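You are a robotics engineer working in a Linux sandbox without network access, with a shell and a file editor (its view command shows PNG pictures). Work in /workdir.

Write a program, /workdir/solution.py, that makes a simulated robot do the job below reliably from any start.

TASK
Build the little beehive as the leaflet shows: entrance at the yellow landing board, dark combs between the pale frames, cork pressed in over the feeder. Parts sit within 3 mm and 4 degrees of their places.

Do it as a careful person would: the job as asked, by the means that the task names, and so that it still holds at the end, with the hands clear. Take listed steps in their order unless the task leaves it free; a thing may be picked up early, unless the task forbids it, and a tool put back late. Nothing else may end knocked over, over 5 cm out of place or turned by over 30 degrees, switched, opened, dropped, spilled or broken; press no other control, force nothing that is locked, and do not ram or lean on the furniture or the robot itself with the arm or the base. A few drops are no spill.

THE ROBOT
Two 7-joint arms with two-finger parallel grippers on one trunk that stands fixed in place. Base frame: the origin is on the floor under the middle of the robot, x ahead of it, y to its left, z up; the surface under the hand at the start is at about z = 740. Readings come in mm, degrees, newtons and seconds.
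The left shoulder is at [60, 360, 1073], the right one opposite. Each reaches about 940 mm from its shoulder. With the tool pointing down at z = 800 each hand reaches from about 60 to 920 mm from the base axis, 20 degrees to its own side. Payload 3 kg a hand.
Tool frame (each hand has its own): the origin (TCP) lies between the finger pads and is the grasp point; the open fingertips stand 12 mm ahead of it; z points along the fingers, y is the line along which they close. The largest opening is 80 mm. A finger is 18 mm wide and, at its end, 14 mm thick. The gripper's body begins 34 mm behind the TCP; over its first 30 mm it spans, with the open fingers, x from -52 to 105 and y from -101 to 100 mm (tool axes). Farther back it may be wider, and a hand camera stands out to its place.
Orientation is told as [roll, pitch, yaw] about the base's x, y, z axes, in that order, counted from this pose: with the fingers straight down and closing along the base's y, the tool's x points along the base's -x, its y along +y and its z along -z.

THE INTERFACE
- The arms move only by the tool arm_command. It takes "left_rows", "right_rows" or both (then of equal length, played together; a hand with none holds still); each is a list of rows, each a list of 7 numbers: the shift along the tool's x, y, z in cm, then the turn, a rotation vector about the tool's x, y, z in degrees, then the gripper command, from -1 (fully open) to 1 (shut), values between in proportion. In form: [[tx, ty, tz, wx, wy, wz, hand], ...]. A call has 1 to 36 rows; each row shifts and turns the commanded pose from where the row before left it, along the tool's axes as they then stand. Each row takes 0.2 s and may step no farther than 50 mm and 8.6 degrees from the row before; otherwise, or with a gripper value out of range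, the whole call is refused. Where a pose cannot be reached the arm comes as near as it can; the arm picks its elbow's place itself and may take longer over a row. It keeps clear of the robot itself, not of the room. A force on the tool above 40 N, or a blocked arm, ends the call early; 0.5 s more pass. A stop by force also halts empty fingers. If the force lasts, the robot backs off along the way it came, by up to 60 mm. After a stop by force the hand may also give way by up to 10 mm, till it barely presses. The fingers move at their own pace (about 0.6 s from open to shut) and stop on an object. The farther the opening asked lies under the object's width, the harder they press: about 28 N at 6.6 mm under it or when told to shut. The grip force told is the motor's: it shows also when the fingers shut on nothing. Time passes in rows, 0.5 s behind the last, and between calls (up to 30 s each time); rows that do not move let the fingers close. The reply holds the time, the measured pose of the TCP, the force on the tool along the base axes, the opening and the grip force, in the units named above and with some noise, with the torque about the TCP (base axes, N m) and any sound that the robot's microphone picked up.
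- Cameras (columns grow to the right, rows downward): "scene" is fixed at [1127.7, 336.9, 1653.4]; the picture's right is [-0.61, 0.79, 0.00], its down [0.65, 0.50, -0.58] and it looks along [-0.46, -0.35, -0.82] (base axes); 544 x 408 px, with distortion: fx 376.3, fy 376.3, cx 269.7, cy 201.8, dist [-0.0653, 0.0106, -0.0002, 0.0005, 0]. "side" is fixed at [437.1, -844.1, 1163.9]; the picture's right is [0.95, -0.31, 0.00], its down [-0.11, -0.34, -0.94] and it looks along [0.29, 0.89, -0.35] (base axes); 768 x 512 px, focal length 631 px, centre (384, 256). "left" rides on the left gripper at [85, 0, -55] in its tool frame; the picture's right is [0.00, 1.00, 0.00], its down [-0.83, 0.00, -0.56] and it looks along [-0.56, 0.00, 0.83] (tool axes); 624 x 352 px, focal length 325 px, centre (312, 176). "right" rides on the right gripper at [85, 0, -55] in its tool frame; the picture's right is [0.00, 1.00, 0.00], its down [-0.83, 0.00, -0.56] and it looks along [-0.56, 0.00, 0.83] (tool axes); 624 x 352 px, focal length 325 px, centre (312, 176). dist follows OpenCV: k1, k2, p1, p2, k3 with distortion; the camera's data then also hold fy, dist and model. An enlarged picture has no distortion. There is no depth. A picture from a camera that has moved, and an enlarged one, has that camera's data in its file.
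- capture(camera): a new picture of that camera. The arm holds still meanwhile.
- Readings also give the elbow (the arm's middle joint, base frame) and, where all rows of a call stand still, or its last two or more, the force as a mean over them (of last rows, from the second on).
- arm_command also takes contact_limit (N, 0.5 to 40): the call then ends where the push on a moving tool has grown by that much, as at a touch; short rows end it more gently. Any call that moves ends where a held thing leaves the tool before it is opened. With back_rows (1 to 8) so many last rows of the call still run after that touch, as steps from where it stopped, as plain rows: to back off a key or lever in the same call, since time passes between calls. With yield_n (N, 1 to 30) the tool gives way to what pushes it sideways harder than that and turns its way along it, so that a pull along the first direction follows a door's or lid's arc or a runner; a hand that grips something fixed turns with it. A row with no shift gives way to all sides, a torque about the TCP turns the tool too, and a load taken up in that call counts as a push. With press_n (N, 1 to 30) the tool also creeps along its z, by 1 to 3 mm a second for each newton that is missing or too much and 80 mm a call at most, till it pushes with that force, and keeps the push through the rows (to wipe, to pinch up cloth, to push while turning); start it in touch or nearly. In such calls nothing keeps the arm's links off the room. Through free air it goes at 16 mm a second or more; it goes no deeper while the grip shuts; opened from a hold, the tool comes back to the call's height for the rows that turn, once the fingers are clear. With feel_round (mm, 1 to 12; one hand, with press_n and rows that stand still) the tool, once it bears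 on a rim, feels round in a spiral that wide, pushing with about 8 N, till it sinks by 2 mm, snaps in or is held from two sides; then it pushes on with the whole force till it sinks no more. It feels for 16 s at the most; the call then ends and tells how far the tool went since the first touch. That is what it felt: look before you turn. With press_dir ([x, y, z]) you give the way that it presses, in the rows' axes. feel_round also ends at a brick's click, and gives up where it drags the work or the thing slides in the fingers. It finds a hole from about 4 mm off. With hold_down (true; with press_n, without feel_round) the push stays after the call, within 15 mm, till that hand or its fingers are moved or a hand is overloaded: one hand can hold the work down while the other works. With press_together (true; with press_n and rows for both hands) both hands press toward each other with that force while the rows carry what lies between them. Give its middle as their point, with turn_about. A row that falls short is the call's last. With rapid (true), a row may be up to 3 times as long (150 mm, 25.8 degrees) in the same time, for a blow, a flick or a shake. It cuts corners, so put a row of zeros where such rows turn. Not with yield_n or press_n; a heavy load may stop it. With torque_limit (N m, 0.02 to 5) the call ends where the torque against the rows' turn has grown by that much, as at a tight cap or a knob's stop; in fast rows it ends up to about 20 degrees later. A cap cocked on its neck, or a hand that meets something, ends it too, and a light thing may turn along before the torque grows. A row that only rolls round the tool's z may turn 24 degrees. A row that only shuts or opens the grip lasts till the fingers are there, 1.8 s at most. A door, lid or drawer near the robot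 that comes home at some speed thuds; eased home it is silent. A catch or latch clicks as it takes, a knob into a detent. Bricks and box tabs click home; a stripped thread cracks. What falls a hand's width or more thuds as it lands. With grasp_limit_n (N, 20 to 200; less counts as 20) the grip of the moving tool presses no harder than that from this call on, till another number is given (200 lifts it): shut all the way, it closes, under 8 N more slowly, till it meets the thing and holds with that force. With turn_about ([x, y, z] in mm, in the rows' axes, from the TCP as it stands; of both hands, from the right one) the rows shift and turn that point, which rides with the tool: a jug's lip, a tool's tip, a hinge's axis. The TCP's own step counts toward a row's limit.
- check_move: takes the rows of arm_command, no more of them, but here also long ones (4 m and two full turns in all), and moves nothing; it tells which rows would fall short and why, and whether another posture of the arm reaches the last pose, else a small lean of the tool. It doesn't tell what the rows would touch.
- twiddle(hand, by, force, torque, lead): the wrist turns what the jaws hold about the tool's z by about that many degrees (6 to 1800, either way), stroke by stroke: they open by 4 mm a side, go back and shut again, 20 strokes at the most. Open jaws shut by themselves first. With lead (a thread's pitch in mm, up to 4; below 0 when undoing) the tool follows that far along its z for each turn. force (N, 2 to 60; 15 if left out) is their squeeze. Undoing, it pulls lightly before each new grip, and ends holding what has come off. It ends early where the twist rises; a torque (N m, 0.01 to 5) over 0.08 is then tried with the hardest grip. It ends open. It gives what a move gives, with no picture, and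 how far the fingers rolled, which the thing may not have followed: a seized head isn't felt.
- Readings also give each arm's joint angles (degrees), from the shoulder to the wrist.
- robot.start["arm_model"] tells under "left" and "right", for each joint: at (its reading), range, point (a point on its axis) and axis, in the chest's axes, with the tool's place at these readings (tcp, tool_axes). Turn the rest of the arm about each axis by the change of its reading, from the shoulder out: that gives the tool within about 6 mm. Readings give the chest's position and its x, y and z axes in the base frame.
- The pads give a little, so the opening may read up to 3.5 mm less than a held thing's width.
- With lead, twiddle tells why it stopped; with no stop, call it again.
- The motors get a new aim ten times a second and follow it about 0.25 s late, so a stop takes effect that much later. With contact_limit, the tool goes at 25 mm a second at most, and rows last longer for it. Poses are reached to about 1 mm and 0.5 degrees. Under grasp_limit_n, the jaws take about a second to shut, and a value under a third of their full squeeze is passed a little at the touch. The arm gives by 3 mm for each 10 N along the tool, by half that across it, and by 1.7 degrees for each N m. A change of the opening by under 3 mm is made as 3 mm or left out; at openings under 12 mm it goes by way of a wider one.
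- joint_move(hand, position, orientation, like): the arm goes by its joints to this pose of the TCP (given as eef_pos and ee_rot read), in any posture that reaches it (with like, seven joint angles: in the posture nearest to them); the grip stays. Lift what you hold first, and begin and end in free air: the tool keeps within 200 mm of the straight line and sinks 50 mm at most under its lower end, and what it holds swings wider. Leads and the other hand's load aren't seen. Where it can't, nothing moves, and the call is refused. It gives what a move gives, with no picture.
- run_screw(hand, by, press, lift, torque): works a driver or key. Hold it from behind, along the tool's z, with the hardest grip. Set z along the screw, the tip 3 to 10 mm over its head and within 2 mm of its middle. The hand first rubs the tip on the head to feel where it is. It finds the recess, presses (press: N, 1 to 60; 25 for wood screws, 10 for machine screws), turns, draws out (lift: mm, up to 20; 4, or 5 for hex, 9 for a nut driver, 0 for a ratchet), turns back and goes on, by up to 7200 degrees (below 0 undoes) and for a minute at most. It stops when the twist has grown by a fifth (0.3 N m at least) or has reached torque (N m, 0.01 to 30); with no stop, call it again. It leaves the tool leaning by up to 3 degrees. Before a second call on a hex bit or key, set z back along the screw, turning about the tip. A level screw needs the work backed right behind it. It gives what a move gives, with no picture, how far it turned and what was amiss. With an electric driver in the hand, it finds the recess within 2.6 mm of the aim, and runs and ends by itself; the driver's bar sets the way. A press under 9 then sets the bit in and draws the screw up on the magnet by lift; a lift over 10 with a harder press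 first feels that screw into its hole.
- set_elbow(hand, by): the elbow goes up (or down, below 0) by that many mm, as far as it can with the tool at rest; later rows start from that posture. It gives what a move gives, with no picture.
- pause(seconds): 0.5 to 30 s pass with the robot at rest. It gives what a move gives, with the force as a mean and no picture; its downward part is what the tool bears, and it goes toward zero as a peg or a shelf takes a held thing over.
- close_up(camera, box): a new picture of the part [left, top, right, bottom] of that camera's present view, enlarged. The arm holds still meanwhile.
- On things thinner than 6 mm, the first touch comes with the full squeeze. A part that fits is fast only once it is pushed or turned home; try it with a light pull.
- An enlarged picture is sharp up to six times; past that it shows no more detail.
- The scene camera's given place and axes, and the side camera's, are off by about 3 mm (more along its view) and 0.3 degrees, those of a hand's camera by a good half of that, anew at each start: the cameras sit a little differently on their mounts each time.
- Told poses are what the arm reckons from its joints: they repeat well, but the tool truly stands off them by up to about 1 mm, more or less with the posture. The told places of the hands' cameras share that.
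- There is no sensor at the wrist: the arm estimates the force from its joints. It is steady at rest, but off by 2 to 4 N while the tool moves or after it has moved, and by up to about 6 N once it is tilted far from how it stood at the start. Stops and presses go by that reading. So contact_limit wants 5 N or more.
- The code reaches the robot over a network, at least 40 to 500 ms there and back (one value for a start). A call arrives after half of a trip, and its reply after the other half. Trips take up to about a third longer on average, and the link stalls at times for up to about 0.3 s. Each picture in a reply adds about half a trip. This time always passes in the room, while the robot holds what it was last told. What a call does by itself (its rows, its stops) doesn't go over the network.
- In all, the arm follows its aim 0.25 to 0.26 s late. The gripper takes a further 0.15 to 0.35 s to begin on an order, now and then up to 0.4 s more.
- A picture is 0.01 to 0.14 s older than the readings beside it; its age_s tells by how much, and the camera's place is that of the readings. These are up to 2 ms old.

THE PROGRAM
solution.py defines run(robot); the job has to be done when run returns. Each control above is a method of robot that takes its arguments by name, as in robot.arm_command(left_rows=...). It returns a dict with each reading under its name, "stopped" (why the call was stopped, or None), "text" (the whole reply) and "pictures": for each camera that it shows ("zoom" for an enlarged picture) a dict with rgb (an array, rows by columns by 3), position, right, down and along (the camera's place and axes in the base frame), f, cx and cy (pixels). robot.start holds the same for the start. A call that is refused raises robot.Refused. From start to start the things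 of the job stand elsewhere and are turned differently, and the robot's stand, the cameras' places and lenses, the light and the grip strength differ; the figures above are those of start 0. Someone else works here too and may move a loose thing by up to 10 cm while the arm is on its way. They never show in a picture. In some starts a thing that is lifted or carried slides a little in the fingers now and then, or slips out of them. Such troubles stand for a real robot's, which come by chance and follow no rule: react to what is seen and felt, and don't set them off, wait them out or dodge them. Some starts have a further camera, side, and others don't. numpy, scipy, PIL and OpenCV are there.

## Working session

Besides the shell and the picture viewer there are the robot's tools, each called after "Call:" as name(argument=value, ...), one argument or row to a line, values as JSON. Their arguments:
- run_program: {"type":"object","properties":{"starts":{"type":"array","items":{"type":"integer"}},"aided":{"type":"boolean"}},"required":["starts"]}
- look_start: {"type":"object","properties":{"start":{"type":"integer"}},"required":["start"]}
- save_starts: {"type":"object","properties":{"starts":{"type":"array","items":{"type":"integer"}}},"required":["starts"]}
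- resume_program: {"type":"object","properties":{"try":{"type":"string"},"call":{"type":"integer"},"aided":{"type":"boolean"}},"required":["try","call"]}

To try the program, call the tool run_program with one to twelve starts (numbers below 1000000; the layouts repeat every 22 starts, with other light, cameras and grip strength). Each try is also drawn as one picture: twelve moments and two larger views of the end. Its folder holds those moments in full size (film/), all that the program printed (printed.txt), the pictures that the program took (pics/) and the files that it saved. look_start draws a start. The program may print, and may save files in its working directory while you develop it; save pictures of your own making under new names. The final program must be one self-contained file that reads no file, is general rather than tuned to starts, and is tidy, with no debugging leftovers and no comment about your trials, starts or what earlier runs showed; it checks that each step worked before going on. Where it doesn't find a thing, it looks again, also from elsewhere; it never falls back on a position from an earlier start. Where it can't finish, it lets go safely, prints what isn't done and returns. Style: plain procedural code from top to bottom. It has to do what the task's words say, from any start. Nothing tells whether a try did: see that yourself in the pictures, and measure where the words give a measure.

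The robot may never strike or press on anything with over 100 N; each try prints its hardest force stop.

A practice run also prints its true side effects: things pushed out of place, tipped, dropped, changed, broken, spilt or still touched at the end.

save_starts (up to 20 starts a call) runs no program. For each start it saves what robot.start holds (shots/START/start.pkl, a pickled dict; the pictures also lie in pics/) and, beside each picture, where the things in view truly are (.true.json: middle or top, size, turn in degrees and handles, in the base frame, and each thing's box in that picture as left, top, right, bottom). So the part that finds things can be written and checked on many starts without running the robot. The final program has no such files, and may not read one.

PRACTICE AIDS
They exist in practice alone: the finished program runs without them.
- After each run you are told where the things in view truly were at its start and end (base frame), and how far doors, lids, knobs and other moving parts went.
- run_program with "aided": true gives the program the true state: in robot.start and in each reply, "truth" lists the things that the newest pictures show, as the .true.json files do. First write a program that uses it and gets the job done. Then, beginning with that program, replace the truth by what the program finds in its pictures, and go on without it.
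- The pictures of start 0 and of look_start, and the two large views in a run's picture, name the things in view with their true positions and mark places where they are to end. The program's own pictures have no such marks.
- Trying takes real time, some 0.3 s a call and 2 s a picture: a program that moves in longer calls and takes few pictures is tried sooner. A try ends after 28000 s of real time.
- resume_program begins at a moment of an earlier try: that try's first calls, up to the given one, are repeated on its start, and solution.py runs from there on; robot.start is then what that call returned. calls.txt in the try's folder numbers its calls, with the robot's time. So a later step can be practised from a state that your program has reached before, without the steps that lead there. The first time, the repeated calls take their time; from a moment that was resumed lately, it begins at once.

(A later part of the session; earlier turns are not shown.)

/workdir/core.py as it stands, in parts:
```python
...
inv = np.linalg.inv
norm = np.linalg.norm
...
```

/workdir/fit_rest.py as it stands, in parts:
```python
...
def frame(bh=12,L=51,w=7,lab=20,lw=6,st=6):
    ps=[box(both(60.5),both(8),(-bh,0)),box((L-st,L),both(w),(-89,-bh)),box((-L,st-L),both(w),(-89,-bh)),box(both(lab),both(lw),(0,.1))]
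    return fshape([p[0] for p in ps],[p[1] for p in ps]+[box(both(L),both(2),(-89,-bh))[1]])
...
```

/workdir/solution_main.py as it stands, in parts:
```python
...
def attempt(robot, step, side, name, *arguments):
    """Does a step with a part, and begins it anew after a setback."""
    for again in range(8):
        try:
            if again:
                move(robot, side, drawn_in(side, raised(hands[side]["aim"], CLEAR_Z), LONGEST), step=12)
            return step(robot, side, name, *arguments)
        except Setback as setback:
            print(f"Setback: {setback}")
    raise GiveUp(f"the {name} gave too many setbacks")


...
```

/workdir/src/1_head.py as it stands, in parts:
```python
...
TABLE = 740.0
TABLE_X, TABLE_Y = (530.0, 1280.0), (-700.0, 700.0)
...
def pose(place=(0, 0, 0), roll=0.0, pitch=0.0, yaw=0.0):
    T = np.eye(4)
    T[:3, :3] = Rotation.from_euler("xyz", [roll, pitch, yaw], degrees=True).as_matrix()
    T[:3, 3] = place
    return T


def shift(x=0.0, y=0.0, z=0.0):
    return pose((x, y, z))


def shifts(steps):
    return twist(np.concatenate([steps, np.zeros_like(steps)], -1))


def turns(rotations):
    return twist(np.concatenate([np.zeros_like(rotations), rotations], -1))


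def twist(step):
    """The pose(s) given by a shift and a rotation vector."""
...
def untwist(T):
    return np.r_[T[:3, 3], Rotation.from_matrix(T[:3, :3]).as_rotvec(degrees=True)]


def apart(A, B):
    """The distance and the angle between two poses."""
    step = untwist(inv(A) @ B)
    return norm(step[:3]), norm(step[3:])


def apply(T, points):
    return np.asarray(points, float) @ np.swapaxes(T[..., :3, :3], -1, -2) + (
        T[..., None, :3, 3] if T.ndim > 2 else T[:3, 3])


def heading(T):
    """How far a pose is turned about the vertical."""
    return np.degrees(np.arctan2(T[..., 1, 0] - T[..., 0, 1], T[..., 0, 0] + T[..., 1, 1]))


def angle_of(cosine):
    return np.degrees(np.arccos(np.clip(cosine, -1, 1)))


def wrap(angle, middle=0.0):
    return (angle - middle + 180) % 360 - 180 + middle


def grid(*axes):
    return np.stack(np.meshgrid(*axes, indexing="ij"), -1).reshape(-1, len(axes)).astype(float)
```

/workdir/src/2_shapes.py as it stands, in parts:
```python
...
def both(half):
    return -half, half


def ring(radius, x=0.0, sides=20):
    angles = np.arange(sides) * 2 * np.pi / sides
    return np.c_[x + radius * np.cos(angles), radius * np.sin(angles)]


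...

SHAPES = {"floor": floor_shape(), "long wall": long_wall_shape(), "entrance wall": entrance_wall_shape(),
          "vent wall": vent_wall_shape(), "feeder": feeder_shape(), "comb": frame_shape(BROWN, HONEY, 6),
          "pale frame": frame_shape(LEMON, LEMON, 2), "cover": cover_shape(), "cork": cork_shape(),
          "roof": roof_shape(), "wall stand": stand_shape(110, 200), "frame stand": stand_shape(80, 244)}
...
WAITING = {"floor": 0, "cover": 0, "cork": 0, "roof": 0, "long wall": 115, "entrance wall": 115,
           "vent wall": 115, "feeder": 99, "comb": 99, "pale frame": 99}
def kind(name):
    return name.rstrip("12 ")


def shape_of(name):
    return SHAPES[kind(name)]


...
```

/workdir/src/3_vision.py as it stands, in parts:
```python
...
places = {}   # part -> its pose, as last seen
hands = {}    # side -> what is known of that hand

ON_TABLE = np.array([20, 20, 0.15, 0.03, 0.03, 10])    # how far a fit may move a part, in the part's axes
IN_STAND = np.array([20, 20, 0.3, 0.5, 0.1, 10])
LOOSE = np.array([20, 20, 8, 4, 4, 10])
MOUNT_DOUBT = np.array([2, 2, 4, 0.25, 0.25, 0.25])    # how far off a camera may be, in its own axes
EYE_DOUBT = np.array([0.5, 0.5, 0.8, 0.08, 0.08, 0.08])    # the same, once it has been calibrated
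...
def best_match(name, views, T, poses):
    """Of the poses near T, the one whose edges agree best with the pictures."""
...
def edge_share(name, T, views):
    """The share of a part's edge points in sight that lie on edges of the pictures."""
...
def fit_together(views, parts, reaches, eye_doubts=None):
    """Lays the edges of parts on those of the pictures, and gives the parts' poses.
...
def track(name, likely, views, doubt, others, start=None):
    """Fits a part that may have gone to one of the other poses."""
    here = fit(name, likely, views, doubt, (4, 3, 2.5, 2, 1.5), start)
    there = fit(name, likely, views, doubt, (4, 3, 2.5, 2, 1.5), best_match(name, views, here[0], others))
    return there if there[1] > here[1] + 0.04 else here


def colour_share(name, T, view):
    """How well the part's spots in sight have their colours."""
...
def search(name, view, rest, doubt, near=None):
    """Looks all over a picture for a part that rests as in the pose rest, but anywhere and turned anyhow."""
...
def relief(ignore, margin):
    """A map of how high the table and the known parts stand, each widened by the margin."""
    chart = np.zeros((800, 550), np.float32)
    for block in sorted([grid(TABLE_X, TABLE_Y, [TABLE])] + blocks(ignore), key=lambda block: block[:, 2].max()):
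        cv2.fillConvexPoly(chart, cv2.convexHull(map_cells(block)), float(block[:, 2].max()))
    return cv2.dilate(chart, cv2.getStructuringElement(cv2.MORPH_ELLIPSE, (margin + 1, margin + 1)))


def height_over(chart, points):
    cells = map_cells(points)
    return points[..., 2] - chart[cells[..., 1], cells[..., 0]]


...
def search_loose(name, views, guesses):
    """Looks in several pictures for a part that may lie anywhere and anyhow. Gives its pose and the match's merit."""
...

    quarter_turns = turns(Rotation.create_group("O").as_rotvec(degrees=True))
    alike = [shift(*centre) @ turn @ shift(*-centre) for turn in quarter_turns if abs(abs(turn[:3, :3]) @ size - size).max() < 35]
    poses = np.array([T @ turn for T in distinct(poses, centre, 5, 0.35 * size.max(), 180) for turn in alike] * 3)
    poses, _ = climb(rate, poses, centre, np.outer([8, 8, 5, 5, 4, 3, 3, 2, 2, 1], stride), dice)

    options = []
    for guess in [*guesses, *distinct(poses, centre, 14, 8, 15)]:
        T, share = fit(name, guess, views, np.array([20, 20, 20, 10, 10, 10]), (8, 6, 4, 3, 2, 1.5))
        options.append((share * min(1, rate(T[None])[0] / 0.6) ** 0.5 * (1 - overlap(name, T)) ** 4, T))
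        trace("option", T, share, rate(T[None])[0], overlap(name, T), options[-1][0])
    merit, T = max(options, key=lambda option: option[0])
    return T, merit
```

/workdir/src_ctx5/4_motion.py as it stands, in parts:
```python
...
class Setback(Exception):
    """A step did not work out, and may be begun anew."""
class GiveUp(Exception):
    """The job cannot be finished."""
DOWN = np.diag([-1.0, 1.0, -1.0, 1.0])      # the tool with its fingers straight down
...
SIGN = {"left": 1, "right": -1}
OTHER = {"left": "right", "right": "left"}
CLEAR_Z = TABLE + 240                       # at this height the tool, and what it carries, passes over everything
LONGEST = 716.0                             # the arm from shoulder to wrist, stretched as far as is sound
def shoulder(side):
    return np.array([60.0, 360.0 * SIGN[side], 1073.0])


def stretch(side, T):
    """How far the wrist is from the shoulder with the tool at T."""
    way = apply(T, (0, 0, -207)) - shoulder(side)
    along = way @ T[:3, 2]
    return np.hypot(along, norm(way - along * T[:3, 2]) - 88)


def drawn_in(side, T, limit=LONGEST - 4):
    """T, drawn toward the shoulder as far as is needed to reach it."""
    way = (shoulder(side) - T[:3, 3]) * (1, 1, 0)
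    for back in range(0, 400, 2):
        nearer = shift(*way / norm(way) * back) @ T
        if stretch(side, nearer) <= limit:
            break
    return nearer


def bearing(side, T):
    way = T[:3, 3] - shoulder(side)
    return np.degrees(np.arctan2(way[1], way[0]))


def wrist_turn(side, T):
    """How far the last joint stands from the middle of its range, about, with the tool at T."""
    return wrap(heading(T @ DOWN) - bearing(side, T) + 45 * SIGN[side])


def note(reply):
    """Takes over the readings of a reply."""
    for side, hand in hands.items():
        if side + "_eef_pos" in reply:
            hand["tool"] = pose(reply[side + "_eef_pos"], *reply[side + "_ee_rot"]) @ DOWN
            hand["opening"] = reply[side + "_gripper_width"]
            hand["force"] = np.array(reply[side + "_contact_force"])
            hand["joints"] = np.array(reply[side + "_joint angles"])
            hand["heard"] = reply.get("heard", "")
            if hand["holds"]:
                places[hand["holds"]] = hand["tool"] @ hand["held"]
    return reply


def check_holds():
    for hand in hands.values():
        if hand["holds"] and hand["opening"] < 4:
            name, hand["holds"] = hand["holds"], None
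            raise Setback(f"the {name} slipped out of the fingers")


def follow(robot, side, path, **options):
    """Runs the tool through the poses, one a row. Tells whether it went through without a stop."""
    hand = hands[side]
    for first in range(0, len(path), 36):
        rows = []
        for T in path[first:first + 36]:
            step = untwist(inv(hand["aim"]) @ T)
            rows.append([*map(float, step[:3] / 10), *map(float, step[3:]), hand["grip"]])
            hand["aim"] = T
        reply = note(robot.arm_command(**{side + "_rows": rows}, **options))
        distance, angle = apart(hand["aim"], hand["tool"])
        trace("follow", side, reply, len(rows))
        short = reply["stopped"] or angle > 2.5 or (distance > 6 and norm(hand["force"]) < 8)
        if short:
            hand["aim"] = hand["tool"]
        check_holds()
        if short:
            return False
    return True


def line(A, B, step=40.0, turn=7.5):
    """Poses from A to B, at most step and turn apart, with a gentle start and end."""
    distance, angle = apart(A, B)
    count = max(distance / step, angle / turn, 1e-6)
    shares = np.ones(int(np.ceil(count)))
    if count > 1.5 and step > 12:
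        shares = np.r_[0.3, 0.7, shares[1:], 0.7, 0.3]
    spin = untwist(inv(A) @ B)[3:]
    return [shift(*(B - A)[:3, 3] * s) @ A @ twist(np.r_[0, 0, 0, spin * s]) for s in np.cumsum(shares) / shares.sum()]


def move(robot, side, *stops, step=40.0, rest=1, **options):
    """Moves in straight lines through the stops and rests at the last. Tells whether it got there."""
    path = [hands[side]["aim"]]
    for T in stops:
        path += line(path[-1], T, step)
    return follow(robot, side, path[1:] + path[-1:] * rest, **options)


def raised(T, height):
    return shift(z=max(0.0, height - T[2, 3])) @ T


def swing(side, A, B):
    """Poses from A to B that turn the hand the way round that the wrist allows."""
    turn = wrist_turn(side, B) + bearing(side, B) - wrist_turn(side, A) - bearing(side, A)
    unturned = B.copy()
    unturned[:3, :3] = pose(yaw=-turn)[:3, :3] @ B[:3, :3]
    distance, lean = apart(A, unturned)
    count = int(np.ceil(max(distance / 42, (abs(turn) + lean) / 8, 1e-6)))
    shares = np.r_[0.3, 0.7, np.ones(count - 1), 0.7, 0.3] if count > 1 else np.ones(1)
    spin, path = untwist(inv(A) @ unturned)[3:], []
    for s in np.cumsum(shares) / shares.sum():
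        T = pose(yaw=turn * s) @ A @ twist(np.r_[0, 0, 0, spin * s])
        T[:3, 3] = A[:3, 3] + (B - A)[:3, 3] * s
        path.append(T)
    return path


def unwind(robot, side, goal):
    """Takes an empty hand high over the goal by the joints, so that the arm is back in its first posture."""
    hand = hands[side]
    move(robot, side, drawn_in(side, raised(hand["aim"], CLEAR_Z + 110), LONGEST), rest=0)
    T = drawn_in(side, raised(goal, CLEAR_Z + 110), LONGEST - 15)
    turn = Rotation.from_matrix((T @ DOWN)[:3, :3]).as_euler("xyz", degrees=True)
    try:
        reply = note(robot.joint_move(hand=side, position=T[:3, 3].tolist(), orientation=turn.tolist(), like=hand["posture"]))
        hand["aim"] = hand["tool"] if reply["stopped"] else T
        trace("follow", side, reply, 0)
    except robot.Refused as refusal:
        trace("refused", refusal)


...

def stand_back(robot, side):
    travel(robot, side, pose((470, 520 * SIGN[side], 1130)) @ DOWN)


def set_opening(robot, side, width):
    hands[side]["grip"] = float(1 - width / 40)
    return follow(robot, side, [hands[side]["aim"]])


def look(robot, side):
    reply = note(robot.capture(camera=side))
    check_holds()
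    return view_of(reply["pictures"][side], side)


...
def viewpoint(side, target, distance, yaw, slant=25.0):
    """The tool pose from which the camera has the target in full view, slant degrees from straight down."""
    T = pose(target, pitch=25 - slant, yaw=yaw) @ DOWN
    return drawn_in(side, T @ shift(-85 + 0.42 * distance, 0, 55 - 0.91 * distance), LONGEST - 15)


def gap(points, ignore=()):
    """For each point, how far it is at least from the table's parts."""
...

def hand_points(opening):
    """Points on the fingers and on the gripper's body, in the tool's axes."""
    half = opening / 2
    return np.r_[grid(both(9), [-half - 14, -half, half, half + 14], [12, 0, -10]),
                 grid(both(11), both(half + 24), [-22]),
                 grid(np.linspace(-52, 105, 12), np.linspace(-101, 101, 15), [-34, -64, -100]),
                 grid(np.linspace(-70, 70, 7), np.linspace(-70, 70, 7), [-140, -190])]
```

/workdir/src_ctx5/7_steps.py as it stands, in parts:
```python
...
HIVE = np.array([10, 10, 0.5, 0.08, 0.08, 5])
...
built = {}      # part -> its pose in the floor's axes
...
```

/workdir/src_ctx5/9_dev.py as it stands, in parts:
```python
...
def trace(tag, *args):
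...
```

```bash
cd /workdir && python3 - <<'EOF'
p='src/4_motion.py'; s=open(p).read()
a=s.index('def stretch(side, T):'); b=s.index('def note(reply):')
s=s[:a]+'''def stretch(side, T):
    """How far the wrist is from the shoulder with the tool at T."""
    fingers = T[..., :3, 2]
    way = T[..., :3, 3] - 207 * fingers - shoulder(side)
    along = (way * fingers).sum(-1)
    return np.hypot(along, norm(way - along[..., None] * fingers, axis=-1) - 88)


def drawn_in(side, T, limit=LONGEST - 4):
    """T, drawn toward the shoulder as far as is needed to reach it."""
    way = (shoulder(side) - T[:3, 3]) * (1, 1, 0)
    for back in range(0, 400, 2):
        nearer = shift(*way / norm(way) * back) @ T
        if stretch(side, nearer) <= limit:
            break
    return nearer


def direction(way):
    return np.degrees(np.arctan2(way[..., 1], way[..., 0]))


def bearing(side, T):
    return direction(T[..., :3, 3] - shoulder(side))


def wrist_turn(side, T):
    """How far the last joint stands from the middle of its range, about, with the tool at T."""
    return wrap(heading(T @ DOWN) - bearing(side, T) + 45 * SIGN[side])


def lean(T):
    return angle_of(-T[..., 2, 2])


def sideways(T):
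    """Whether the tool leans so far that the arm needs another posture."""
    return lean(T) > 56


def effort(side, T):
    """How awkward tool poses are for the arm: more so near those that have failed, endlessly if out of its range."""
    turn = abs(wrist_turn(side, T)) * ~sideways(T)
    askew = abs(wrap(direction(T[..., :3, 2]) - bearing(side, T @ shift(z=-207))))
    sound = (stretch(side, T) < LONGEST - 4) & (turn < 145) & (lean(T) < 100) & (~sideways(T) | (abs(askew - 63) < 37))
    cost = 0.4 * lean(T) + 0.6 * np.maximum(0, turn - 90) + 30 * sideways(T)
    for failed in hands[side]["failed"]:
        angle = angle_of(((T[..., :3, :3] * failed[:3, :3]).sum((-1, -2)) - 1) / 2)
        cost = cost + 150 * np.exp(-(norm(T[..., :3, 3] - failed[:3, 3], axis=-1) / 50) ** 2 - (angle / 35) ** 2)
    return np.where(sound, cost, np.inf)


'''+s[b:]
s=s.replace('''            name, hand["holds"] = hand["holds"], None
''','''            name, hand["holds"] = hand["holds"], None
            astray.add(name)
''')
a=s.index('def follow('); b=s.index('def line(')
s=s[:a]+'''def rows_along(side, path):
    """The argument that takes a hand through the poses, one a row."""
    steps = [untwist(inv(A) @ B) for A, B in zip([hands[side]["aim"], *path], path)]
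    return {side + "_rows": [[*map(float, step[:3] / 10), *map(float, step[3:]), hands[side]["grip"]] for step in steps]}


def follow(robot, side, path, **options):
    """Runs the tool through the poses. Tells whether it went through without a stop."""
    hand = hands[side]
    for first in range(0, len(path), 36):
        piece = path[first:first + 36]
        reply = note(robot.arm_command(**rows_along(side, piece), **options))
        hand["aim"] = piece[-1]
        distance, angle = apart(hand["aim"], hand["tool"])
        trace("follow", side, reply, len(piece))
        short = reply["stopped"] or angle > 2.5 or (distance > 6 and norm(hand["force"]) < 8)
        if short:
            hand["aim"] = hand["tool"]
        check_holds()
        if short:
            return False
    return True


'''+s[b:]
s=s.replace('''    distance, lean = apart(A, unturned)
    count = int(np.ceil(max(distance / 42, (abs(turn) + lean) / 8, 1e-6)))''','''    distance, tilt = apart(A, unturned)
    count = int(np.ceil(max(distance / 42, (abs(turn) + tilt) / 8, 1e-6)))''')
a=s.index('def unwind('); b=s.index('def stand_back(')
s=s[:a]+'''def high_over(side, T):
    """A pose in free air over T, where the arm may change its posture."""
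    if sideways(T):
        return drawn_in(side, raised(shift(max(0, 620 - T[0, 3])) @ T, CLEAR_Z + 70), LONGEST - 15)
    return drawn_in(side, raised(T, CLEAR_Z + 110), LONGEST - 15)


def rise(robot, side, height=CLEAR_Z, **options):
    start = hands[side]["aim"]
    if sideways(start):
        return move(robot, side, raised(start, TABLE + 150), high_over(side, start), **options)
    return move(robot, side, drawn_in(side, raised(start, height), LONGEST), **options)


def wound_up(side):
    return abs(hands[side]["joints"] - hands[side]["posture"])[[0, 2]].max() > 40


def change_posture(robot, side, goal):
    """Takes a hand high over the goal by the joints, in a posture as like the arm's first one as may be."""
    hand, T = hands[side], high_over(side, goal)
    rise(robot, side, CLEAR_Z + 110, rest=0)
    turn = Rotation.from_matrix((T @ DOWN)[:3, :3]).as_euler("xyz", degrees=True)
    try:
        reply = note(robot.joint_move(hand=side, position=T[:3, 3].tolist(), orientation=turn.tolist(), like=hand["posture"]))
        hand["aim"] = hand["tool"] if reply["stopped"] else T
        trace("follow", side, reply, 0)
        trace("joints", hand["joints"])
        check_holds()
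    except robot.Refused as refusal:
        trace("refused", refusal)


def travel(robot, side, goal, height=CLEAR_Z):
    """Goes up, over and down to the goal."""
    hand = hands[side]
    if sideways(hand["aim"]):
        change_posture(robot, side, drawn_in(side, pose((620, hand["aim"][1, 3], CLEAR_Z), yaw=-45 * SIGN[side]) @ DOWN))
        if wound_up(side):
            change_posture(robot, side, goal)
    if sideways(goal) or (wound_up(side) and not hand["holds"] and apart(hand["aim"], goal)[0] > 150):
        change_posture(robot, side, goal)
    start = hand["aim"]
    if sideways(start) != sideways(goal):
        raise Setback(f"the {side} arm found no posture for its way")
    if sideways(goal):
        path = line(start, shift(z=150) @ goal) + line(shift(z=150) @ goal, goal)
    elif norm((goal - start)[:2, 3]) < 12 and apart(start, goal)[1] < 5:
        path = line(start, goal)
    else:
        up, over = drawn_in(side, raised(start, height), LONGEST), drawn_in(side, raised(goal, height), LONGEST)
        path = line(start, up) + swing(side, up, over) + line(over, goal)
    if max(lean(start), lean(goal)) > 10 and goal[2, 3] < CLEAR_Z:
        check_reach(robot, side, path[::-int(np.ceil(len(path) / 36))][::-1])
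    if not follow(robot, side, path + [goal]):
        raise Setback(f"the {side} arm did not get where it was sent")
    hand["aim"] = hand["aim"] @ twist(0.3 * untwist(inv(hand["aim"]) @ hand["tool"]))


def check_reach(robot, side, path):
    text = robot.check_move(**rows_along(side, path))["text"]
    trace("reach", text)
    if "fall short" in text:
        raise Setback(f"the {side} arm would fall short")


'''+s[b:]
s=s.replace('''    travel(robot, side, pose((470, 520 * SIGN[side], 1130)) @ DOWN)
''','''    rest = pose((470, 520 * SIGN[side], 1130)) @ DOWN
    if apart(rest, hands[side]["aim"])[0] > 30:
        travel(robot, side, rest)
''')
a=s.index('def hand_points(')
s=s[:a]+'''def hand_points(opening):
    """Points on the fingers, the gripper's body, the camera and the wrist, in the tool's axes."""
    half = opening / 2
    return np.r_[grid([-9, 0, 9], [-half - 14, -half, half, half + 14], [12, 1, -10]), grid(both(11), both(half + 24), [-22]),
                 grid(np.linspace(-36, 36, 6), np.linspace(-104, 104, 15), [-31]),
                 grid(both(36), np.linspace(-104, 104, 9), [-64, -100]),
                 grid(np.linspace(-54, 108, 12), [-26, 0, 26], [-42, -90]),
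                 grid(np.linspace(-70, 70, 5), np.linspace(-70, 70, 5), [-140, -190])]


'''
open(p,'w').write(s)

p='src/3_vision.py'; s=open(p).read()
s=s.replace('''hands = {}    # side -> what is known of that hand
''','''built = {}    # part in the hive -> its pose in the floor's axes
astray = set()    # parts that have fallen or jammed, and may lie anyhow
hands = {}    # side -> what is known of that hand
''')
s=s.replace("LOOSE = np.array([20, 20, 8, 4, 4, 10])\n","LOOSE = np.array([20, 20, 20, 10, 10, 10])\nHIVE = np.array([10, 10, 0.5, 0.08, 0.08, 5])\n")
s=s.replace("np.array([20, 20, 20, 10, 10, 10]), (8, 6, 4, 3, 2, 1.5))","LOOSE, (8, 6, 4, 3, 2, 1.5))")
open(p,'w').write(s)
EOF
cat > src/5_find.py <<'EOF'
# ---------------------------------------------------------------- finding the parts

LONG_WALLS = ["long wall 1", "long wall 2"]
WALLS = LONG_WALLS + ["entrance wall", "vent wall"]
FRAMES = ["feeder", "comb 1", "comb 2", "pale frame 1", "pale frame 2"]
SURE = 0.5      # share of matched edges at which a part counts as seen
waited = {}     # part -> where it stood when it was last taken


def doubt_of(name):
    return IN_STAND if WAITING[kind(name)] else ON_TABLE


def middle(name):
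    return apply(places[name], shape_of(name)["bounds"].mean(0))


def level(name):
    """Sets a waiting part's noted pose upright, at its waiting height."""
    places[name] = pose((*places[name][:2, 3], TABLE + WAITING[kind(name)]), yaw=heading(places[name]))


def find(name, view, near=None, least=SURE):
    """Searches a picture for a waiting part and notes its place."""
    T, merit = search(name, view, shift(z=TABLE + WAITING[kind(name)]), doubt_of(name), near)
    trace("find", name, T, merit)
    if merit > least:
        places[name] = T
    return merit > least


def survey(robot, side, names):
    """Looks over the hand's side of the table, from one place after another, till it has found the parts."""
    missing = list(names)
    for x, y, yaw in ((700, 170, 0), (700, 330, 0), (740, 0, -20), (700, 400, -80), (700, 100, -100), (700, 550, 0),
                      (820, 250, -40), (640, 200, 60)):
        travel(robot, side, viewpoint(side, (x, y * SIGN[side], TABLE + 70), 470, yaw * SIGN[side], 21))
        view = look(robot, side)
        missing = [name for name in missing if not find(name, view)]
        if not missing:
            return
    raise GiveUp("not found: " + ", ".join(missing))


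def note_stand(stand, names):
    """The stand lies under the row of parts that it holds."""
    centre = np.mean([places[name][:2, 3] for name in names], axis=0)
    places[stand] = pose((*centre, TABLE), yaw=heading(places[names[0]]))


def confirm(name, view):
    """Fits a waiting part near its noted place. Tells whether it is there."""
    level(name)
    nudges = grid(np.arange(-24, 24.1, 1.5), np.arange(-8, 8.1), [0], [0], [0], np.arange(-4, 4.1))
    T, share = track(name, places[name], [view], doubt_of(name), places[name] @ twist(nudges))
    colour = colour_share(name, T, view)
    trace("confirm", name, T, share, colour, places[name])
    there = share > SURE and share * colour ** 0.5 > 0.45
    if there:
        places[name] = T
    return there


def look_for(robot, side, name):
    """Looks from several sides for a waiting part that has left its noted place."""
    for yaw in (0, -90, 50):
        travel(robot, side, viewpoint(side, (*middle(name)[:2], TABLE + 60), 420, yaw * SIGN[side], 15))
        if find(name, look(robot, side), places[name], 0.65):
            return
    astray.add(name)
    raise Setback(f"the {name} does not stand near its place")


def see_again(robot, side, name):
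    """Checks that a waiting part is where it was; if not, finds it anew. Tells whether it was there."""
    view, was = look(robot, side), places[name]
    if confirm(name, view):
        return apart(was, places[name])[0] < 8
    if not find(name, view, was):
        look_for(robot, side, name)
    return False


def calibrate(robot, side, name, yaws):
    """Finds how the camera sits on the hand, from views of one part from several sides."""
    views = []
    for k, yaw in enumerate(yaws):
        travel(robot, side, viewpoint(side, middle(name), (300, 350)[k % 2], yaw * SIGN[side], (22, 36)[k % 2]))
        views.append(look(robot, side))
    if not confirm(name, views[-1]) and not find(name, views[-1], places[name]):
        look_for(robot, side, name)
    level(name)
    T, = fit_together(views, [(name, places[name], ON_TABLE, places[name])], (10, 8, 6, 4, 3, 2, 2, 1.5), {side: MOUNT_DOUBT})
    shares = [edge_share(name, T, [view]) for view in views]
    trace("calibrate", side, name, T, views[0]["offset"], shares)
    if min(shares) < SURE:
        raise Setback(f"there is no steady view of the {name}")
    places[name] = T
    hands[side].update(mount=views[0]["offset"], calibrated=True)


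def move_hive(T):
    places["floor"] = T
    for name, seat in built.items():
        places[name] = T @ seat


def in_hive(name):
    return inv(places["floor"]) @ places[name]


def see_hive(view):
    """Measures where the hive stands. Tells whether it is near its noted place."""
    level("floor")
    nudges = grid(np.arange(-15, 16, 1.0), np.arange(-15, 16, 1.0), [0], [0], [0], np.arange(-6, 7, 1))
    T, share = track("floor", places["floor"], [view], HIVE, places["floor"] @ twist(nudges))
    trace("hive", view["side"], T, share)
    move_hive(T if share > SURE else places["floor"])
    return share > SURE


def find_hive(view):
    """Searches widely for a hive that has been moved. Tells whether it was found."""
    was = places["floor"]
    turned = [best_match("floor", [view], was, was @ twist(grid(*[np.arange(-120, 121, 3)] * 2, [0], [0], [0], [yaw])))
              for yaw in range(-30, 31, 2)]
    move_hive(best_match("floor", [view], was, np.array(turned)))
    found = see_hive(view)
    if not found:
        move_hive(was)
    return found


def off_seat(name, seat):
    """How far the part's farthest corner is from its place."""
    corners = grid(*shape_of(name)["bounds"].T) * ((0, 0, 1) if name == "cork" else 1)
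    if name in WALLS + FRAMES:
        corners = corners[corners[:, 2] == corners[:, 2].max()]
    return norm(apply(in_hive(name), corners) - apply(seat, corners), axis=1).max()


def nearer_hand(side, point):
    """The hand that suits a point of the table: the given one, unless the point lies on the other's side."""
    return OTHER[side] if point[1] * SIGN[side] < -60 and hands[OTHER[side]]["calibrated"] else side


def locate(robot, side, name, seats=()):
    """Finds a part wherever and however it lies, first near its noted place. Gives the hand that suits it."""
    guesses = [places[name], waited.get(name, places[name]), *(places["floor"] @ seat for seat in seats[:2])]
    last = np.clip(middle(name)[:2], (600, -600), (900, 600))
    further = sorted(grid([650, 880], [-500, -170, 170, 500]), key=lambda target: norm(target - last))
    targets, best = [last, *further], 0
    while targets:
        target = targets.pop(0)
        side = nearer_hand(side, target)
        stand_back(robot, OTHER[side])
        hands[side]["grip"], views = -1.0, []
        for yaw, slant in ((-130, 28), (-50, 14), (35, 36)):
            travel(robot, side, viewpoint(side, (*target, TABLE + 40), 400, yaw * SIGN[side], slant))
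            views.append(look(robot, side))
        if built and norm(target - places["floor"][:2, 3]) < 200:
            see_hive(views[1])
        T, merit = search_loose(name, views, guesses)
        trace("locate", name, T, merit, views)
        found = apply(T, shape_of(name)["bounds"].mean(0))
        well_seen = norm(found[:2] - target) < 110
        if merit > 0.5 and well_seen:
            places[name] = T
            return nearer_hand(side, found)
        if merit > max(0.3, best + 0.02):
            targets.insert(0, found[:2])
            guesses, best = [T, *guesses], merit
    raise GiveUp(f"the {name} is not to be found")


EOF
cat > src/6_take.py <<'EOF'
# ---------------------------------------------------------------- taking a part

# Where the tool holds each kind of part (y, z in the part's axes), and how wide the part is there.
HOLDS = {"long wall": (3.5, -20, 16), "entrance wall": (0, -18, 9), "vent wall": (0, -18, 9), "feeder": (0, 3, 23),
         "comb": (0, 3, 16), "pale frame": (0, 3, 16), "cover": (0, 25.5, 26), "cork": (0, 26, 30), "roof": (0, 78, 16)}
ROUND = ("cover", "cork")
PLAY = 16       # how much wider than the part the fingers open to go round it


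def grasps(name):
    """The ways to hold a part: tool poses in its axes."""
    y, z, _ = HOLDS[kind(name)]
    return np.array([pose((0, y, z), yaw=yaw) @ DOWN for yaw in range(0, 360, {"cork": 30, "cover": 90}.get(name, 180))])


def choose_grasp(side, name, goals):
    """The grasp that suits the wrist best, both here and at one of the goals."""
    options = []
    for grasp in grasps(name):
        T = places[name] @ grasp
        room = gap(apply(T, hand_points(HOLDS[kind(name)][2] + PLAY)), [name]).min()
        for goal in goals:
            ends = abs(wrist_turn(side, T)), abs(wrist_turn(side, goal @ grasp))
            options.append((max(ends) + 0.2 * min(ends) + 30 * max(0, 4 - room), grasp))
    return min(options, key=lambda option: option[0])[1]


def close_on(robot, side, name, grasp, width):
    """Shuts the fingers, which are round the part, and eases it up."""
    hand, T = hands[side], hands[side]["aim"]
    if not set_opening(robot, side, 0) or abs(hand["opening"] - width) > 4:
        set_opening(robot, side, width + PLAY)
        move(robot, side, T @ shift(z=-40), step=10)
        raise Setback(f"the fingers missed the {name}")
    hand.update(holds=name, held=inv(grasp), taken=inv(grasp))
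    if not move(robot, side, T @ shift(z=-28) if lean(T) < 12 else shift(z=28) @ T, step=8, rest=0):
        let_go(robot, side)
        astray.add(name)
        raise Setback(f"the {name} is stuck")


def take(robot, side, name, goals):
    """Picks a waiting part up, so that it can go to one of the goals."""
    width = HOLDS[kind(name)][2]
    hands[side]["grip"] = 1 - (width + PLAY) / 40
    for _ in range(4):
        grasp = choose_grasp(side, name, goals)
        travel(robot, side, drawn_in(side, raised(places[name] @ grasp, CLEAR_Z)))
        if not see_again(robot, side, name):
            continue
        above = drawn_in(side, shift(z=50) @ places[name] @ grasp, LONGEST + 2)
        if not (move(robot, side, above) and confirm(name, look(robot, side))):
            continue
        level(name)
        T, waited[name] = places[name] @ grasp, places[name]
        if move(robot, side, shift(z=35) @ T, T, step=8, contact_limit=12):
            close_on(robot, side, name, grasp, width)
            return travel(robot, side, drawn_in(side, raised(T, CLEAR_Z)))
        move(robot, side, above)
    astray.add(name)
    raise Setback(f"there is no way to the {name}")


def let_go(robot, side, wider=12):
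    hand = hands[side]
    hand["holds"] = None
    set_opening(robot, side, hand["opening"] + wider)
    move(robot, side, hand["aim"] @ shift(z=-30), step=10, rest=0)


def carry(side, T):
    """The tool pose that brings the held part to T."""
    return T @ inv(hands[side]["held"])


def set_aside(robot, side, name, seats=()):
    """Stands a part on a free spot of the table, well in from its near edge."""
    reach = shape_of(name)["bounds"][1]
    inside = grid(np.linspace(-reach[0], reach[0], 15), np.linspace(-reach[1], reach[1], 11), [8])
    options = []
    for x, y, yaw in grid(np.arange(580, 790, 20), np.arange(200, 680, 20) * SIGN[side], [0, 90, 180, 270]):
        T = pose((x, y, TABLE), yaw=yaw)
        points = apply(T, inside)
        room = min(gap(points, [name]).min(), (points[:, 0] - TABLE_X[0]).min() + 20,
                   (TABLE_Y[1] - abs(points[:, 1])).min() + 40)
        options.append((min(room, 50) - 0.05 * abs(x - 760) - 0.05 * abs(wrap(yaw - heading(places[name]))), T))
    goal = max(options, key=lambda option: option[0])[1]
    if not hands[side]["holds"]:
        take(robot, side, name, [goal])
    travel(robot, side, carry(side, shift(z=25) @ goal))
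    move(robot, side, carry(side, shift(z=-1) @ goal), step=3, contact_limit=6)
    let_go(robot, side)
    level(name)


EOF
cat > src/7_recover.py <<'EOF'
# ---------------------------------------------------------------- getting a fallen part back

def pinch(axis, width, xs, ys, zs):
    """Places where the fingers can close on a part along one of its axes."""
    turn = {"x": pose(yaw=90), "y": np.eye(4), "z": pose(roll=90)}[axis]
    return [(shift(*point) @ turn, width) for point in grid(xs, ys, zs)]


def frame_pinches(width):
    return (pinch("y", width, [-40, 0, 40], [0], [-80]) + pinch("y", width, both(42), [0], [-45, -12])
            + pinch("z", 10, both(61.5), [0], [-5]))


SHORT_WALL_PINCHES = pinch("y", 9, both(44), [0], [-14, -52, -91]) + pinch("y", 9, [0], [0], [-14, -88])
PINCHES = {"long wall": (pinch("y", 16, [-72, 0, 72], [3.5], [-20]) + pinch("y", 9, [-74, 0, 74], [0], [-91])
                         + pinch("y", 9, both(74), [0], [-55]) + pinch("z", 22, [-48, -16, 16, 48], [8], [-20])),
           "entrance wall": SHORT_WALL_PINCHES + pinch("x", 36.5, both(40.2), [0], [-107]), "vent wall": SHORT_WALL_PINCHES,
           "feeder": frame_pinches(24), "comb": frame_pinches(15.6), "pale frame": frame_pinches(15.6),
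           "cover": (pinch("x", 26, [0], [0], [26]) + pinch("y", 26, [0], [0], [26])
                     + pinch("z", 6, both(97), [-50, 0, 50], [9]) + pinch("z", 6, [-70, 0, 70], both(72), [9])),
           "cork": [(pose((0, 0, 18), yaw=yaw), 30) for yaw in range(0, 180, 15)],
           "roof": pinch("y", 16, [-110, -60, 0, 60, 110], [0], [74])}
TOO_HARD = 260      # the cost above which a way is not tried


def room_for(name, grasps, width, chart):
    """For each grasp of a part where it lies: how high the hand passes over other things on its way in."""
    poses, points = places[name] @ grasps, hand_points(width + PLAY)
    return np.min([height_over(chart, apply(poses, points - (0, 0, back))).min(1) for back in (0, 20, 45)], axis=0)


def fits_round(name, grasp, width):
    """Whether the hand gets to a grasp without meeting the part itself."""
    points = apply(grasp, np.concatenate([hand_points(width + PLAY) - (0, 0, back) for back in (0, 15)]))
    return all((points @ planes[:, :3].T - planes[:, 3]).max(1).min() > 1 for planes in shape_of(name)["solids"])


def proper_grasp(side, name, seats):
    """A grasp of the part as it lies with which it can go straight to a seat, if there is one."""
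    slides = np.zeros((1, 3)) if name in ROUND else grid([0, -15, 15], [0], [0, 7] if name in WALLS else [0])
    options = (shifts(slides)[:, None] @ grasps(name)).reshape(-1, 4, 4)
    room = room_for(name, options, HOLDS[kind(name)][2], relief([name], 4))
    cost = effort(side, places[name] @ options) + np.repeat(abs(slides) @ (1, 1, 3), len(grasps(name)))
    if seats:
        cost += np.min([effort(side, places["floor"] @ seat @ options) for seat in seats], axis=0)
    cost[room < 1.5] = np.inf
    trace("proper", cost.min(), room.max())
    return options[cost.argmin()] if cost.min() < TOO_HARD else None


def seize(robot, side, name, grasp, width):
    """Takes a part that lies anyhow, by the given grasp."""
    hand, T = hands[side], places[name] @ grasp
    hand["failed"].append(T)
    hand["grip"] = 1 - (width + PLAY) / 40
    travel(robot, side, T @ shift(z=-45))
    check_reach(robot, side, [T, shift(z=60) @ T])
    move(robot, side, T @ shift(z=-20), step=10, rest=2)
    miss = (T @ shift(z=-20) - hand["tool"])[:3, 3]
    if not move(robot, side, shift(*0.7 * miss) @ T, step=3, contact_limit=7):
        short = apart(hand["tool"], T)[0]
        move(robot, side, hand["aim"] @ shift(z=-2 if short < 4 else -40), step=10)
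        if short >= 4:
            raise Setback(f"the hand met something on its way to the {name}")
    close_on(robot, side, name, grasp, width)
    rise(robot, side, CLEAR_Z + 40, step=25)
    hand["failed"].pop()


def edge_line(name):
    """How far from the robot a flat part's middle lies when its top overhangs the table's edge enough to be grasped."""
    return TABLE_X[0] - shape_of(name)["bounds"][0, 2] / 2 - (35 if name in WALLS else 22)


def edge_effort(side, ys):
    """How awkward it is to take a flat part off the table's edge at these places."""
    tools = shifts(grid([TABLE_X[0] - 15], ys, [TABLE]))[:, None] @ pose(pitch=-90) @ turns(grid([0], [0], both(90))) @ DOWN
    return effort(side, tools).mean(1) - 66


def rests(name):
    """How a part may be let go: its axis that is to point up, by how much that may be off, and the cost."""
    if name in WALLS + FRAMES:
        return [((0, 1, 0), 54, 0), ((0, -1, 0), 54, 15 * (name in LONG_WALLS))]
    return [((0, 0, 1), 18, 0)] + [((*way, 0), 15, 100) for way in ring(1, sides=24) if name == "cork"]


def release_for(side, name, grasp, width, chart):
    """The best tool pose at which to lay down a part held by the grasp, and its cost.

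    Walls and frames are best laid flat with their top over the table's edge; the other parts are stood upright.
    """
    model, flat = shape_of(name), name in WALLS + FRAMES
    centre, corners = model["bounds"].mean(0), np.concatenate(model["corners"])
    tools = DOWN @ turns(grid(np.arange(-52.5, 53, 7.5), np.arange(-52.5, 53, 7.5), [0]))
    parts = tools[~sideways(tools)] @ inv(grasp)
    parts = shifts(-apply(parts, centre[None])[:, 0]) @ parts
    parts = shifts(grid([0], [0], TABLE - apply(parts, corners)[..., 2].min(1))) @ parts
    clear = apply(parts @ grasp, hand_points(width + PLAY))[..., 2].min(1) > TABLE + 1
    best = np.inf, None
    for up, limit, price in rests(name):
        tilt = angle_of(parts[:, 2, :3] @ up)
        rank = np.where(clear & (tilt < limit), tilt + 0.3 * lean(parts @ grasp), np.inf)
        if rank.min() == np.inf:
            continue
        part, tilt = parts[rank.argmin()], tilt[rank.argmin()]
        x, y, yaw = grid([edge_line(name) if flat and tilt < 8 else 600, 630, 680, 740],
                         np.arange(160, 640, 30) * SIGN[side], np.arange(-180, 180, 45)).T
        poses = twist(np.c_[x, y, np.zeros((len(x), 3)), yaw + 180 - direction(part[:3, 2])]) @ part
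        at_edge = (x < 590) & (yaw == 0)
        spread = (apply(poses, model["points"][::3]) - np.c_[x, y, x][:, None]) * (1.1 + tilt / 90) * (1, 1, 0)
        under = TABLE - height_over(chart, spread + np.c_[x, y, np.full(len(x), TABLE)][:, None])
        free = (under.max(1) < TABLE + 1) & (at_edge | ((under > 0).mean(1) > 0.9) & (x > 590))
        free &= height_over(chart, apply(poses @ grasp, hand_points(width + PLAY))).min(1) > 1
        cost = price + tilt + effort(side, poses @ grasp) + 0.03 * abs(y - middle(name)[1])
        if flat:
            cost += np.minimum(edge_effort(side, y), 60 + 1000 * at_edge) + ~at_edge * (50 + abs(yaw) / 4 + (x - 600) / 5)
        cost[~free] = np.inf
        if cost.min() < best[0]:
            best = cost.min(), poses[cost.argmin()] @ grasp
    return best


def makeshift(side, name):
    """A pinch of the part as it lies, the part's width there and where to lay it down, if there is such a way."""
    chart, options = relief([name], 4), []
    backs = np.arange(0, 11, 1.5)
    ways = np.array([pose(pitch=pitch) @ pose(yaw=yaw) for pitch in np.arange(0, 360, 7.5) for yaw in (0, 180)])
    for place, width in PINCHES[kind(name)]:
        all_round = place @ ways
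        cost = effort(side, places[name] @ all_round)
        for way, price in zip(all_round[cost < TOO_HARD], cost[cost < TOO_HARD]):
            deep = way @ shifts(grid([0], [0], -backs))
            room = room_for(name, deep, width, chart)
            k = next((k for k in np.flatnonzero(room > 1.5) if fits_round(name, deep[k], width)), None)
            if k is not None:
                options.append((price + 2 * backs[k], deep[k], width))
    best = TOO_HARD, None
    for price, grasp, width in sorted(options, key=lambda option: option[0])[:120]:
        if price < best[0]:
            cost, release = release_for(side, name, grasp, width, chart)
            if price + cost < best[0]:
                best = price + cost, (grasp, width, release)
    trace("makeshift", len(options), best[0], *(best[1] or ()))
    return best[1]


def lay_down(robot, side, release):
    """Sets the held part on the table with the tool about at release, and lets it go."""
    hands[side]["failed"].append(release)
    travel(robot, side, shift(z=30) @ release, CLEAR_Z + 70)
    move(robot, side, shift(z=8) @ release, step=6, rest=0, contact_limit=7)
    move(robot, side, shift(z=-8) @ release, step=1.5, contact_limit=5)
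    move(robot, side, shift(z=1) @ hands[side]["tool"])
    let_go(robot, side, PLAY)
    move(robot, side, hands[side]["aim"] @ shift(z=-20), step=10, rest=0)
    hands[side]["failed"].pop()


def slide_ways(side, name, chart):
    """Ways to slide a part to the table's edge, the clearest first: each a row of motions in the base frame."""
    dice, centre = np.random.default_rng(len(hands[side]["failed"])), middle(name)
    ys = np.arange(140, 640, 15) * SIGN[side]
    prices = edge_effort(side, ys)
    ends = dice.choice(np.flatnonzero(prices < np.inf), 1500)
    turn = wrap(180 - direction(places[name][:3, 2]))
    goals = np.c_[np.full(len(ends), edge_line(name) - centre[0]), ys[ends] - centre[1], np.full(len(ends), turn)]
    vias = goals * dice.random((len(ends), 3)) + dice.normal(size=goals.shape) * (60, 60, 20) * dice.integers(0, 2, (len(ends), 1))
    vias[:300] = goals[:300] / 2
    shares = np.linspace(0, 1, 13)[1:, None]
    ways = np.concatenate([vias[:, None] * shares, vias[:, None] + (goals - vias)[:, None] * shares], 1)
    motions = twist(np.insert(ways, [2, 2, 2], 0, axis=2) + (*centre, 0, 0, 0)) @ shift(*-centre)
    points = apply(motions @ places[name], shape_of(name)["points"][::7])
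    height = height_over(chart, points)
    steps = norm(np.diff(ways, axis=1, prepend=0), axis=2)
    blocked = (height < -3).sum(2) + 0.1 * (points[..., 2] - height > TABLE + 1).sum(2)
    cost = prices[ends] + (steps * (0.1 + 0.4 * blocked)).sum(1)
    cost[(ways[..., 0] + centre[0]).min(1) < min(edge_line(name), centre[0]) - 1] = np.inf
    best = np.argsort(cost)[:40]
    return motions[best], steps[best].cumsum(1)


def slide(robot, side, name):
    """Presses the open fingertips on a wall or frame and slides it some way toward the table's edge."""
    hand, T, bounds = hands[side], places[name], shape_of(name)["bounds"]
    chart, slope = relief([name], 4), angle_of(abs(T[2, 1]))
    face = T @ shift(0, np.sign(T[2, 1]) * -bounds[0, 1], bounds[0, 2] / 2)
    tips, hand["grip"] = grid([0], both(27), [12]), 0.0
    touches = []
    for x, z, yaw, pitch in grid([0, -15, 15, -50, 50], [0, -15, 15], np.arange(0, 360, 30), [0, -25, 25]):
        touch = pose(apply(face, (x, 0, z)), pitch=pitch, yaw=yaw) @ DOWN @ shift(z=-12)
        drops = (apply(touch, tips) - face[:3, 3]) @ face[:3, 1] / face[2, 1]
        under = apply(inv(face), apply(touch, tips) - np.outer(drops, (0, 0, 1)))
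        if (abs(under[:, [0, 2]]) < (bounds[1, 0] - 14, -bounds[0, 2] / 2 - 8)).all():
            touches.append((shift(z=9 * np.sin(np.radians(abs(pitch))) - drops.min()) @ touch, 0.3 * np.hypot(x, z) + 2 * np.ptp(drops)))
    if not touches or slope > 55:
        raise Setback(f"there is no way to get at the {name}")
    prices, touches = np.array([price for _, price in touches]), np.array([touch for touch, _ in touches])
    most = 260 if slope < 7 and middle(name)[2] < TABLE + 16 else 70
    for motions, lengths in zip(*slide_ways(side, name, chart)):
        count = max(1, np.sum(lengths <= most))
        tools = np.r_[[np.eye(4)], motions[:count]][:, None] @ touches
        sound = (effort(side, tools) < np.inf) & (height_over(chart, apply(tools, hand_points(40))).min(2) > -1)
        sound[1:] &= apply(tools[1:], tips)[..., 0].min(2) > TABLE_X[0] + 3
        reach = sound.cumprod(0).sum(0) - 1
        merit = np.where(reach > 0, 150 * lengths[reach - 1] / lengths[count - 1] - prices - effort(side, touches), -np.inf)
        k = merit.argmax()
        if reach[k] > 0 and lengths[reach[k] - 1] >= min(25, lengths[count - 1]):
            break
    else:
        raise Setback(f"there is no room to slide the {name}")
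    trace("slide", touches[k], tools[reach[k], k], lengths[reach[k] - 1], lengths[-1])
    travel(robot, side, shift(z=25) @ touches[k])
    move(robot, side, shift(z=4) @ touches[k], step=7, contact_limit=7)
    path = [hand["aim"]] * 8
    for motion in motions[:reach[k]]:
        path += line(path[-1], motion @ path[0], 5, 3)
    for first in range(0, len(path), 34):
        follow(robot, side, path[first:first + 34] + path[first:first + 34][-1:] * 2, press_n=9, press_dir=(-path[0][2, :3]).tolist())
        hand["aim"] = path[first:first + 34][-1]
    move(robot, side, shift(z=40) @ hand["aim"], step=10, rest=2)
    hand["aim"], places[name] = hand["tool"], motions[reach[k] - 1] @ T


def flatten(name):
    """If a wall or frame lies about flat on the table, notes it as lying just so."""
    T, bounds = places[name], shape_of(name)["bounds"]
    up, centre = np.sign(T[2, 1]), middle(name)
    level_pose = pose(yaw=direction(T[:3, 2]) + 90 * up) @ pose(roll=90 * up)
    level_pose[:3, 3] = (*T[:2, 3], TABLE - bounds[0, 1])
    if name in WALLS + FRAMES and apart(T, level_pose)[1] < 2 and norm(apply(level_pose, bounds.mean(0)) - centre) < 2:
        places[name] = level_pose


def recover(robot, side, name, seats):
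    """Gets a part that lies astray into a hand, unless it is in its seat. Gives that hand.

    A part that offers no proper grasp is laid down anew, or slid to the table's edge, till it does.
    """
    if name == "floor":
        raise GiveUp("the floor is not to be found")
    for hand in hands.values():
        hand["failed"] = []
    for _ in range(16):
        try:
            rise(robot, side, step=20)
            side = locate(robot, side, name, seats)
            flatten(name)
            seat = min(seats, key=lambda seat: off_seat(name, seat), default=None)
            if seats and off_seat(name, seat) < 2.5:
                built[name] = seat
            elif (grasp := proper_grasp(side, name, seats)) is not None:
                seize(robot, side, name, grasp, HOLDS[kind(name)][2])
            elif way := makeshift(side, name):
                seize(robot, side, name, *way[:2])
                lay_down(robot, side, way[2])
                continue
            elif name in WALLS + FRAMES:
                slide(robot, side, name)
                continue
            else:
                break
            astray.discard(name)
            return side
        except Setback as setback:
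            print(f"Setback: {setback}")
            if hands[side]["holds"]:
                put_away(robot, side)
    raise GiveUp(f"the {name} lies where it cannot be taken")


def put_away(robot, side):
    """Lays the part that a hand holds on a free spot of the table."""
    hand = hands[side]
    for _ in range(4):
        name = hand["holds"]
        if name:
            release = release_for(side, name, inv(hand["held"]), hand["opening"], relief([name], 4))[1]
            try:
                if release is not None:
                    lay_down(robot, side, release)
            except Setback as setback:
                print(f"Setback: {setback}")


def attempt(robot, step, side, name, *arguments, seats=()):
    """Does a step with a part, and begins it anew after a setback."""
    for again in range(8):
        try:
            if name in astray:
                side = recover(robot, side, name, seats)
            elif again:
                rise(robot, side, step=12)
            if name not in built:
                step(robot, side, name, *arguments, **({"seats": seats} if seats else {}))
            return
        except Setback as setback:
            print(f"Setback: {setback}")
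    raise GiveUp(f"the {name} gave too many setbacks")


EOF
grep -h "cork\|press" runs/019_start5[4679]/printed.txt | grep -v "confirm\|find" | cut -c1-170 | head -60
```

```text
#345 measure cork [-0.87 -0.47 -0.06 -0.5   1.57 -0.05] 0.89 each [0.88 0.   0.   0.95] [662.4 -20.7 739.9   0.   -0.  -99.7] [ 0.03  0.01 -0.15 -0.    0.   -0.  ] [ 0.  
#349 measure cork [-1.52 -0.16 -0.18 -0.58  1.52 -0.03] 0.93 each [0.93 0.   0.   0.96] [662.6 -20.5 740.    0.   -0.  -99.7] [ 0.02 -0.03 -0.06  0.    0.   -0.  ] [-0.  
#353 cork [ 0.37  0.11 -9.95] [-0.6  0.2  3.9]
#358 press [ 0.29 -0.49 26.33] [-3.5  3.  10.9]
#359 press [ 0.29 -0.69 26.23] [-4.5  4.  14.7]
#360 press [ 0.39 -0.79 26.23] [-6.2  5.3 19.6]
#361 press [ 0.39 -0.79 26.13] [-5.5  5.  24.2]
#362 press [ 0.29 -0.69 25.23] [-5.6  7.  28.6]
#366 seat cork [63.77 -0.11  1.1   0.02 -0.33 99.69] 0.97
#334 measure cork [ 0.78  0.21 -0.02  0.81 -2.06  0.02] 0.93 each [0.93 0.   0.   0.95] [ 670.7    9.1  739.9    0.     0.  -100.1] [-0.01 -0.02 -0.03  0.   -0.   -0.  ] 
#338 measure cork [ 0.47  0.47  0.05  0.56 -1.74  0.05] 0.99 each [0.99 0.   0.   0.95] [ 670.5    9.1  739.9    0.     0.  -100.1] [-0.01 -0.01 -0.02  0.   -0.    0.  ] 
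#342 cork [ 0.38 -0.61 -9.66] [1.7 0.1 5.6]
#347 press [ 0.59 -0.51 27.48] [-3.1  2.8 13.4]
#348 press [ 0.59 -0.71 27.38] [-3.   3.5 18.1]
#349 press [ 0.69 -0.81 27.28] [-4.7  4.9 23.2]
#350 press [ 0.69 -0.81 26.28] [-4.9  7.  26.9]
#354 seat cork [63.49 -0.63  1.64  0.04 -0.3  99.79] 0.98
#338 measure cork [ 0.75  0.9  -0.02  1.84 -0.99 -0.1 ] 0.79 each [0.86 0.   0.   0.91] [ 667.3    9.4  740.     0.    -0.  -100.2] [ 0.01 -0.02 -0.06  0.   -0.    0.  ] 
#342 measure cork [ 0.78  0.76 -0.14  1.86 -0.9   0.13] 0.89 each [0.89 0.   0.   0.92] [ 667.7    9.5  740.    -0.    -0.  -100.2] [ 0.01 -0.02 -0.04  0.    0.   -0.  ] 
#346 cork [ 0.35 -0.26 -9.87] [ 0.7 -1.2  1.6]
#351 press [ 0.45 -0.07 26.77] [-1.8 -1.2  9.2]
#352 press [ 0.45 -0.37 26.67] [-3.   1.5 14.4]
#353 press [ 0.45 -0.27 26.57] [-3.5  1.1 18.9]
#354 press [ 0.15  0.03 25.77] [-4.   2.9 21.8]
#358 seat cork [ 63.67  -0.21   1.12  -0.03  -0.26 100.2 ] 0.93
#342 measure cork [-0.21  1.11  0.39  1.76  0.49 -0.01] 0.72 each [0.8  0.   0.   0.93] [664.6   8.  739.9   0.   -0.  -99.5] [ 0.05  0.   -0.26 -0.    0.   -0.  ] [-0.09
#346 measure cork [-0.24  1.45  0.01  1.97  0.35 -0.08] 0.91 each [0.91 0.   0.   0.91] [664.9   8.5 739.9   0.   -0.  -99.5] [ 0.01 -0.03 -0.05  0.    0.   -0.  ] [-0.  
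#352 cork [ 0.37 -0.2  -9.5 ] [-1.1  2.4  2.5]
#357 press [ 0.66 -0.46 27.29] [-0.8  3.3  9.2]
#358 press [ 0.86 -0.46 27.19] [-2.1  4.7 14.3]
#359 press [ 1.06 -0.56 27.09] [-3.9  6.1 19.5]
#360 press [ 1.16 -0.66 26.99] [-5.   7.  23.1]
#361 press [ 1.06 -0.96 26.19] [-6.7  7.9 27.5]
#365 seat cork [63.8  -0.03  1.06 -0.02 -0.31 99.72] 0.92
```

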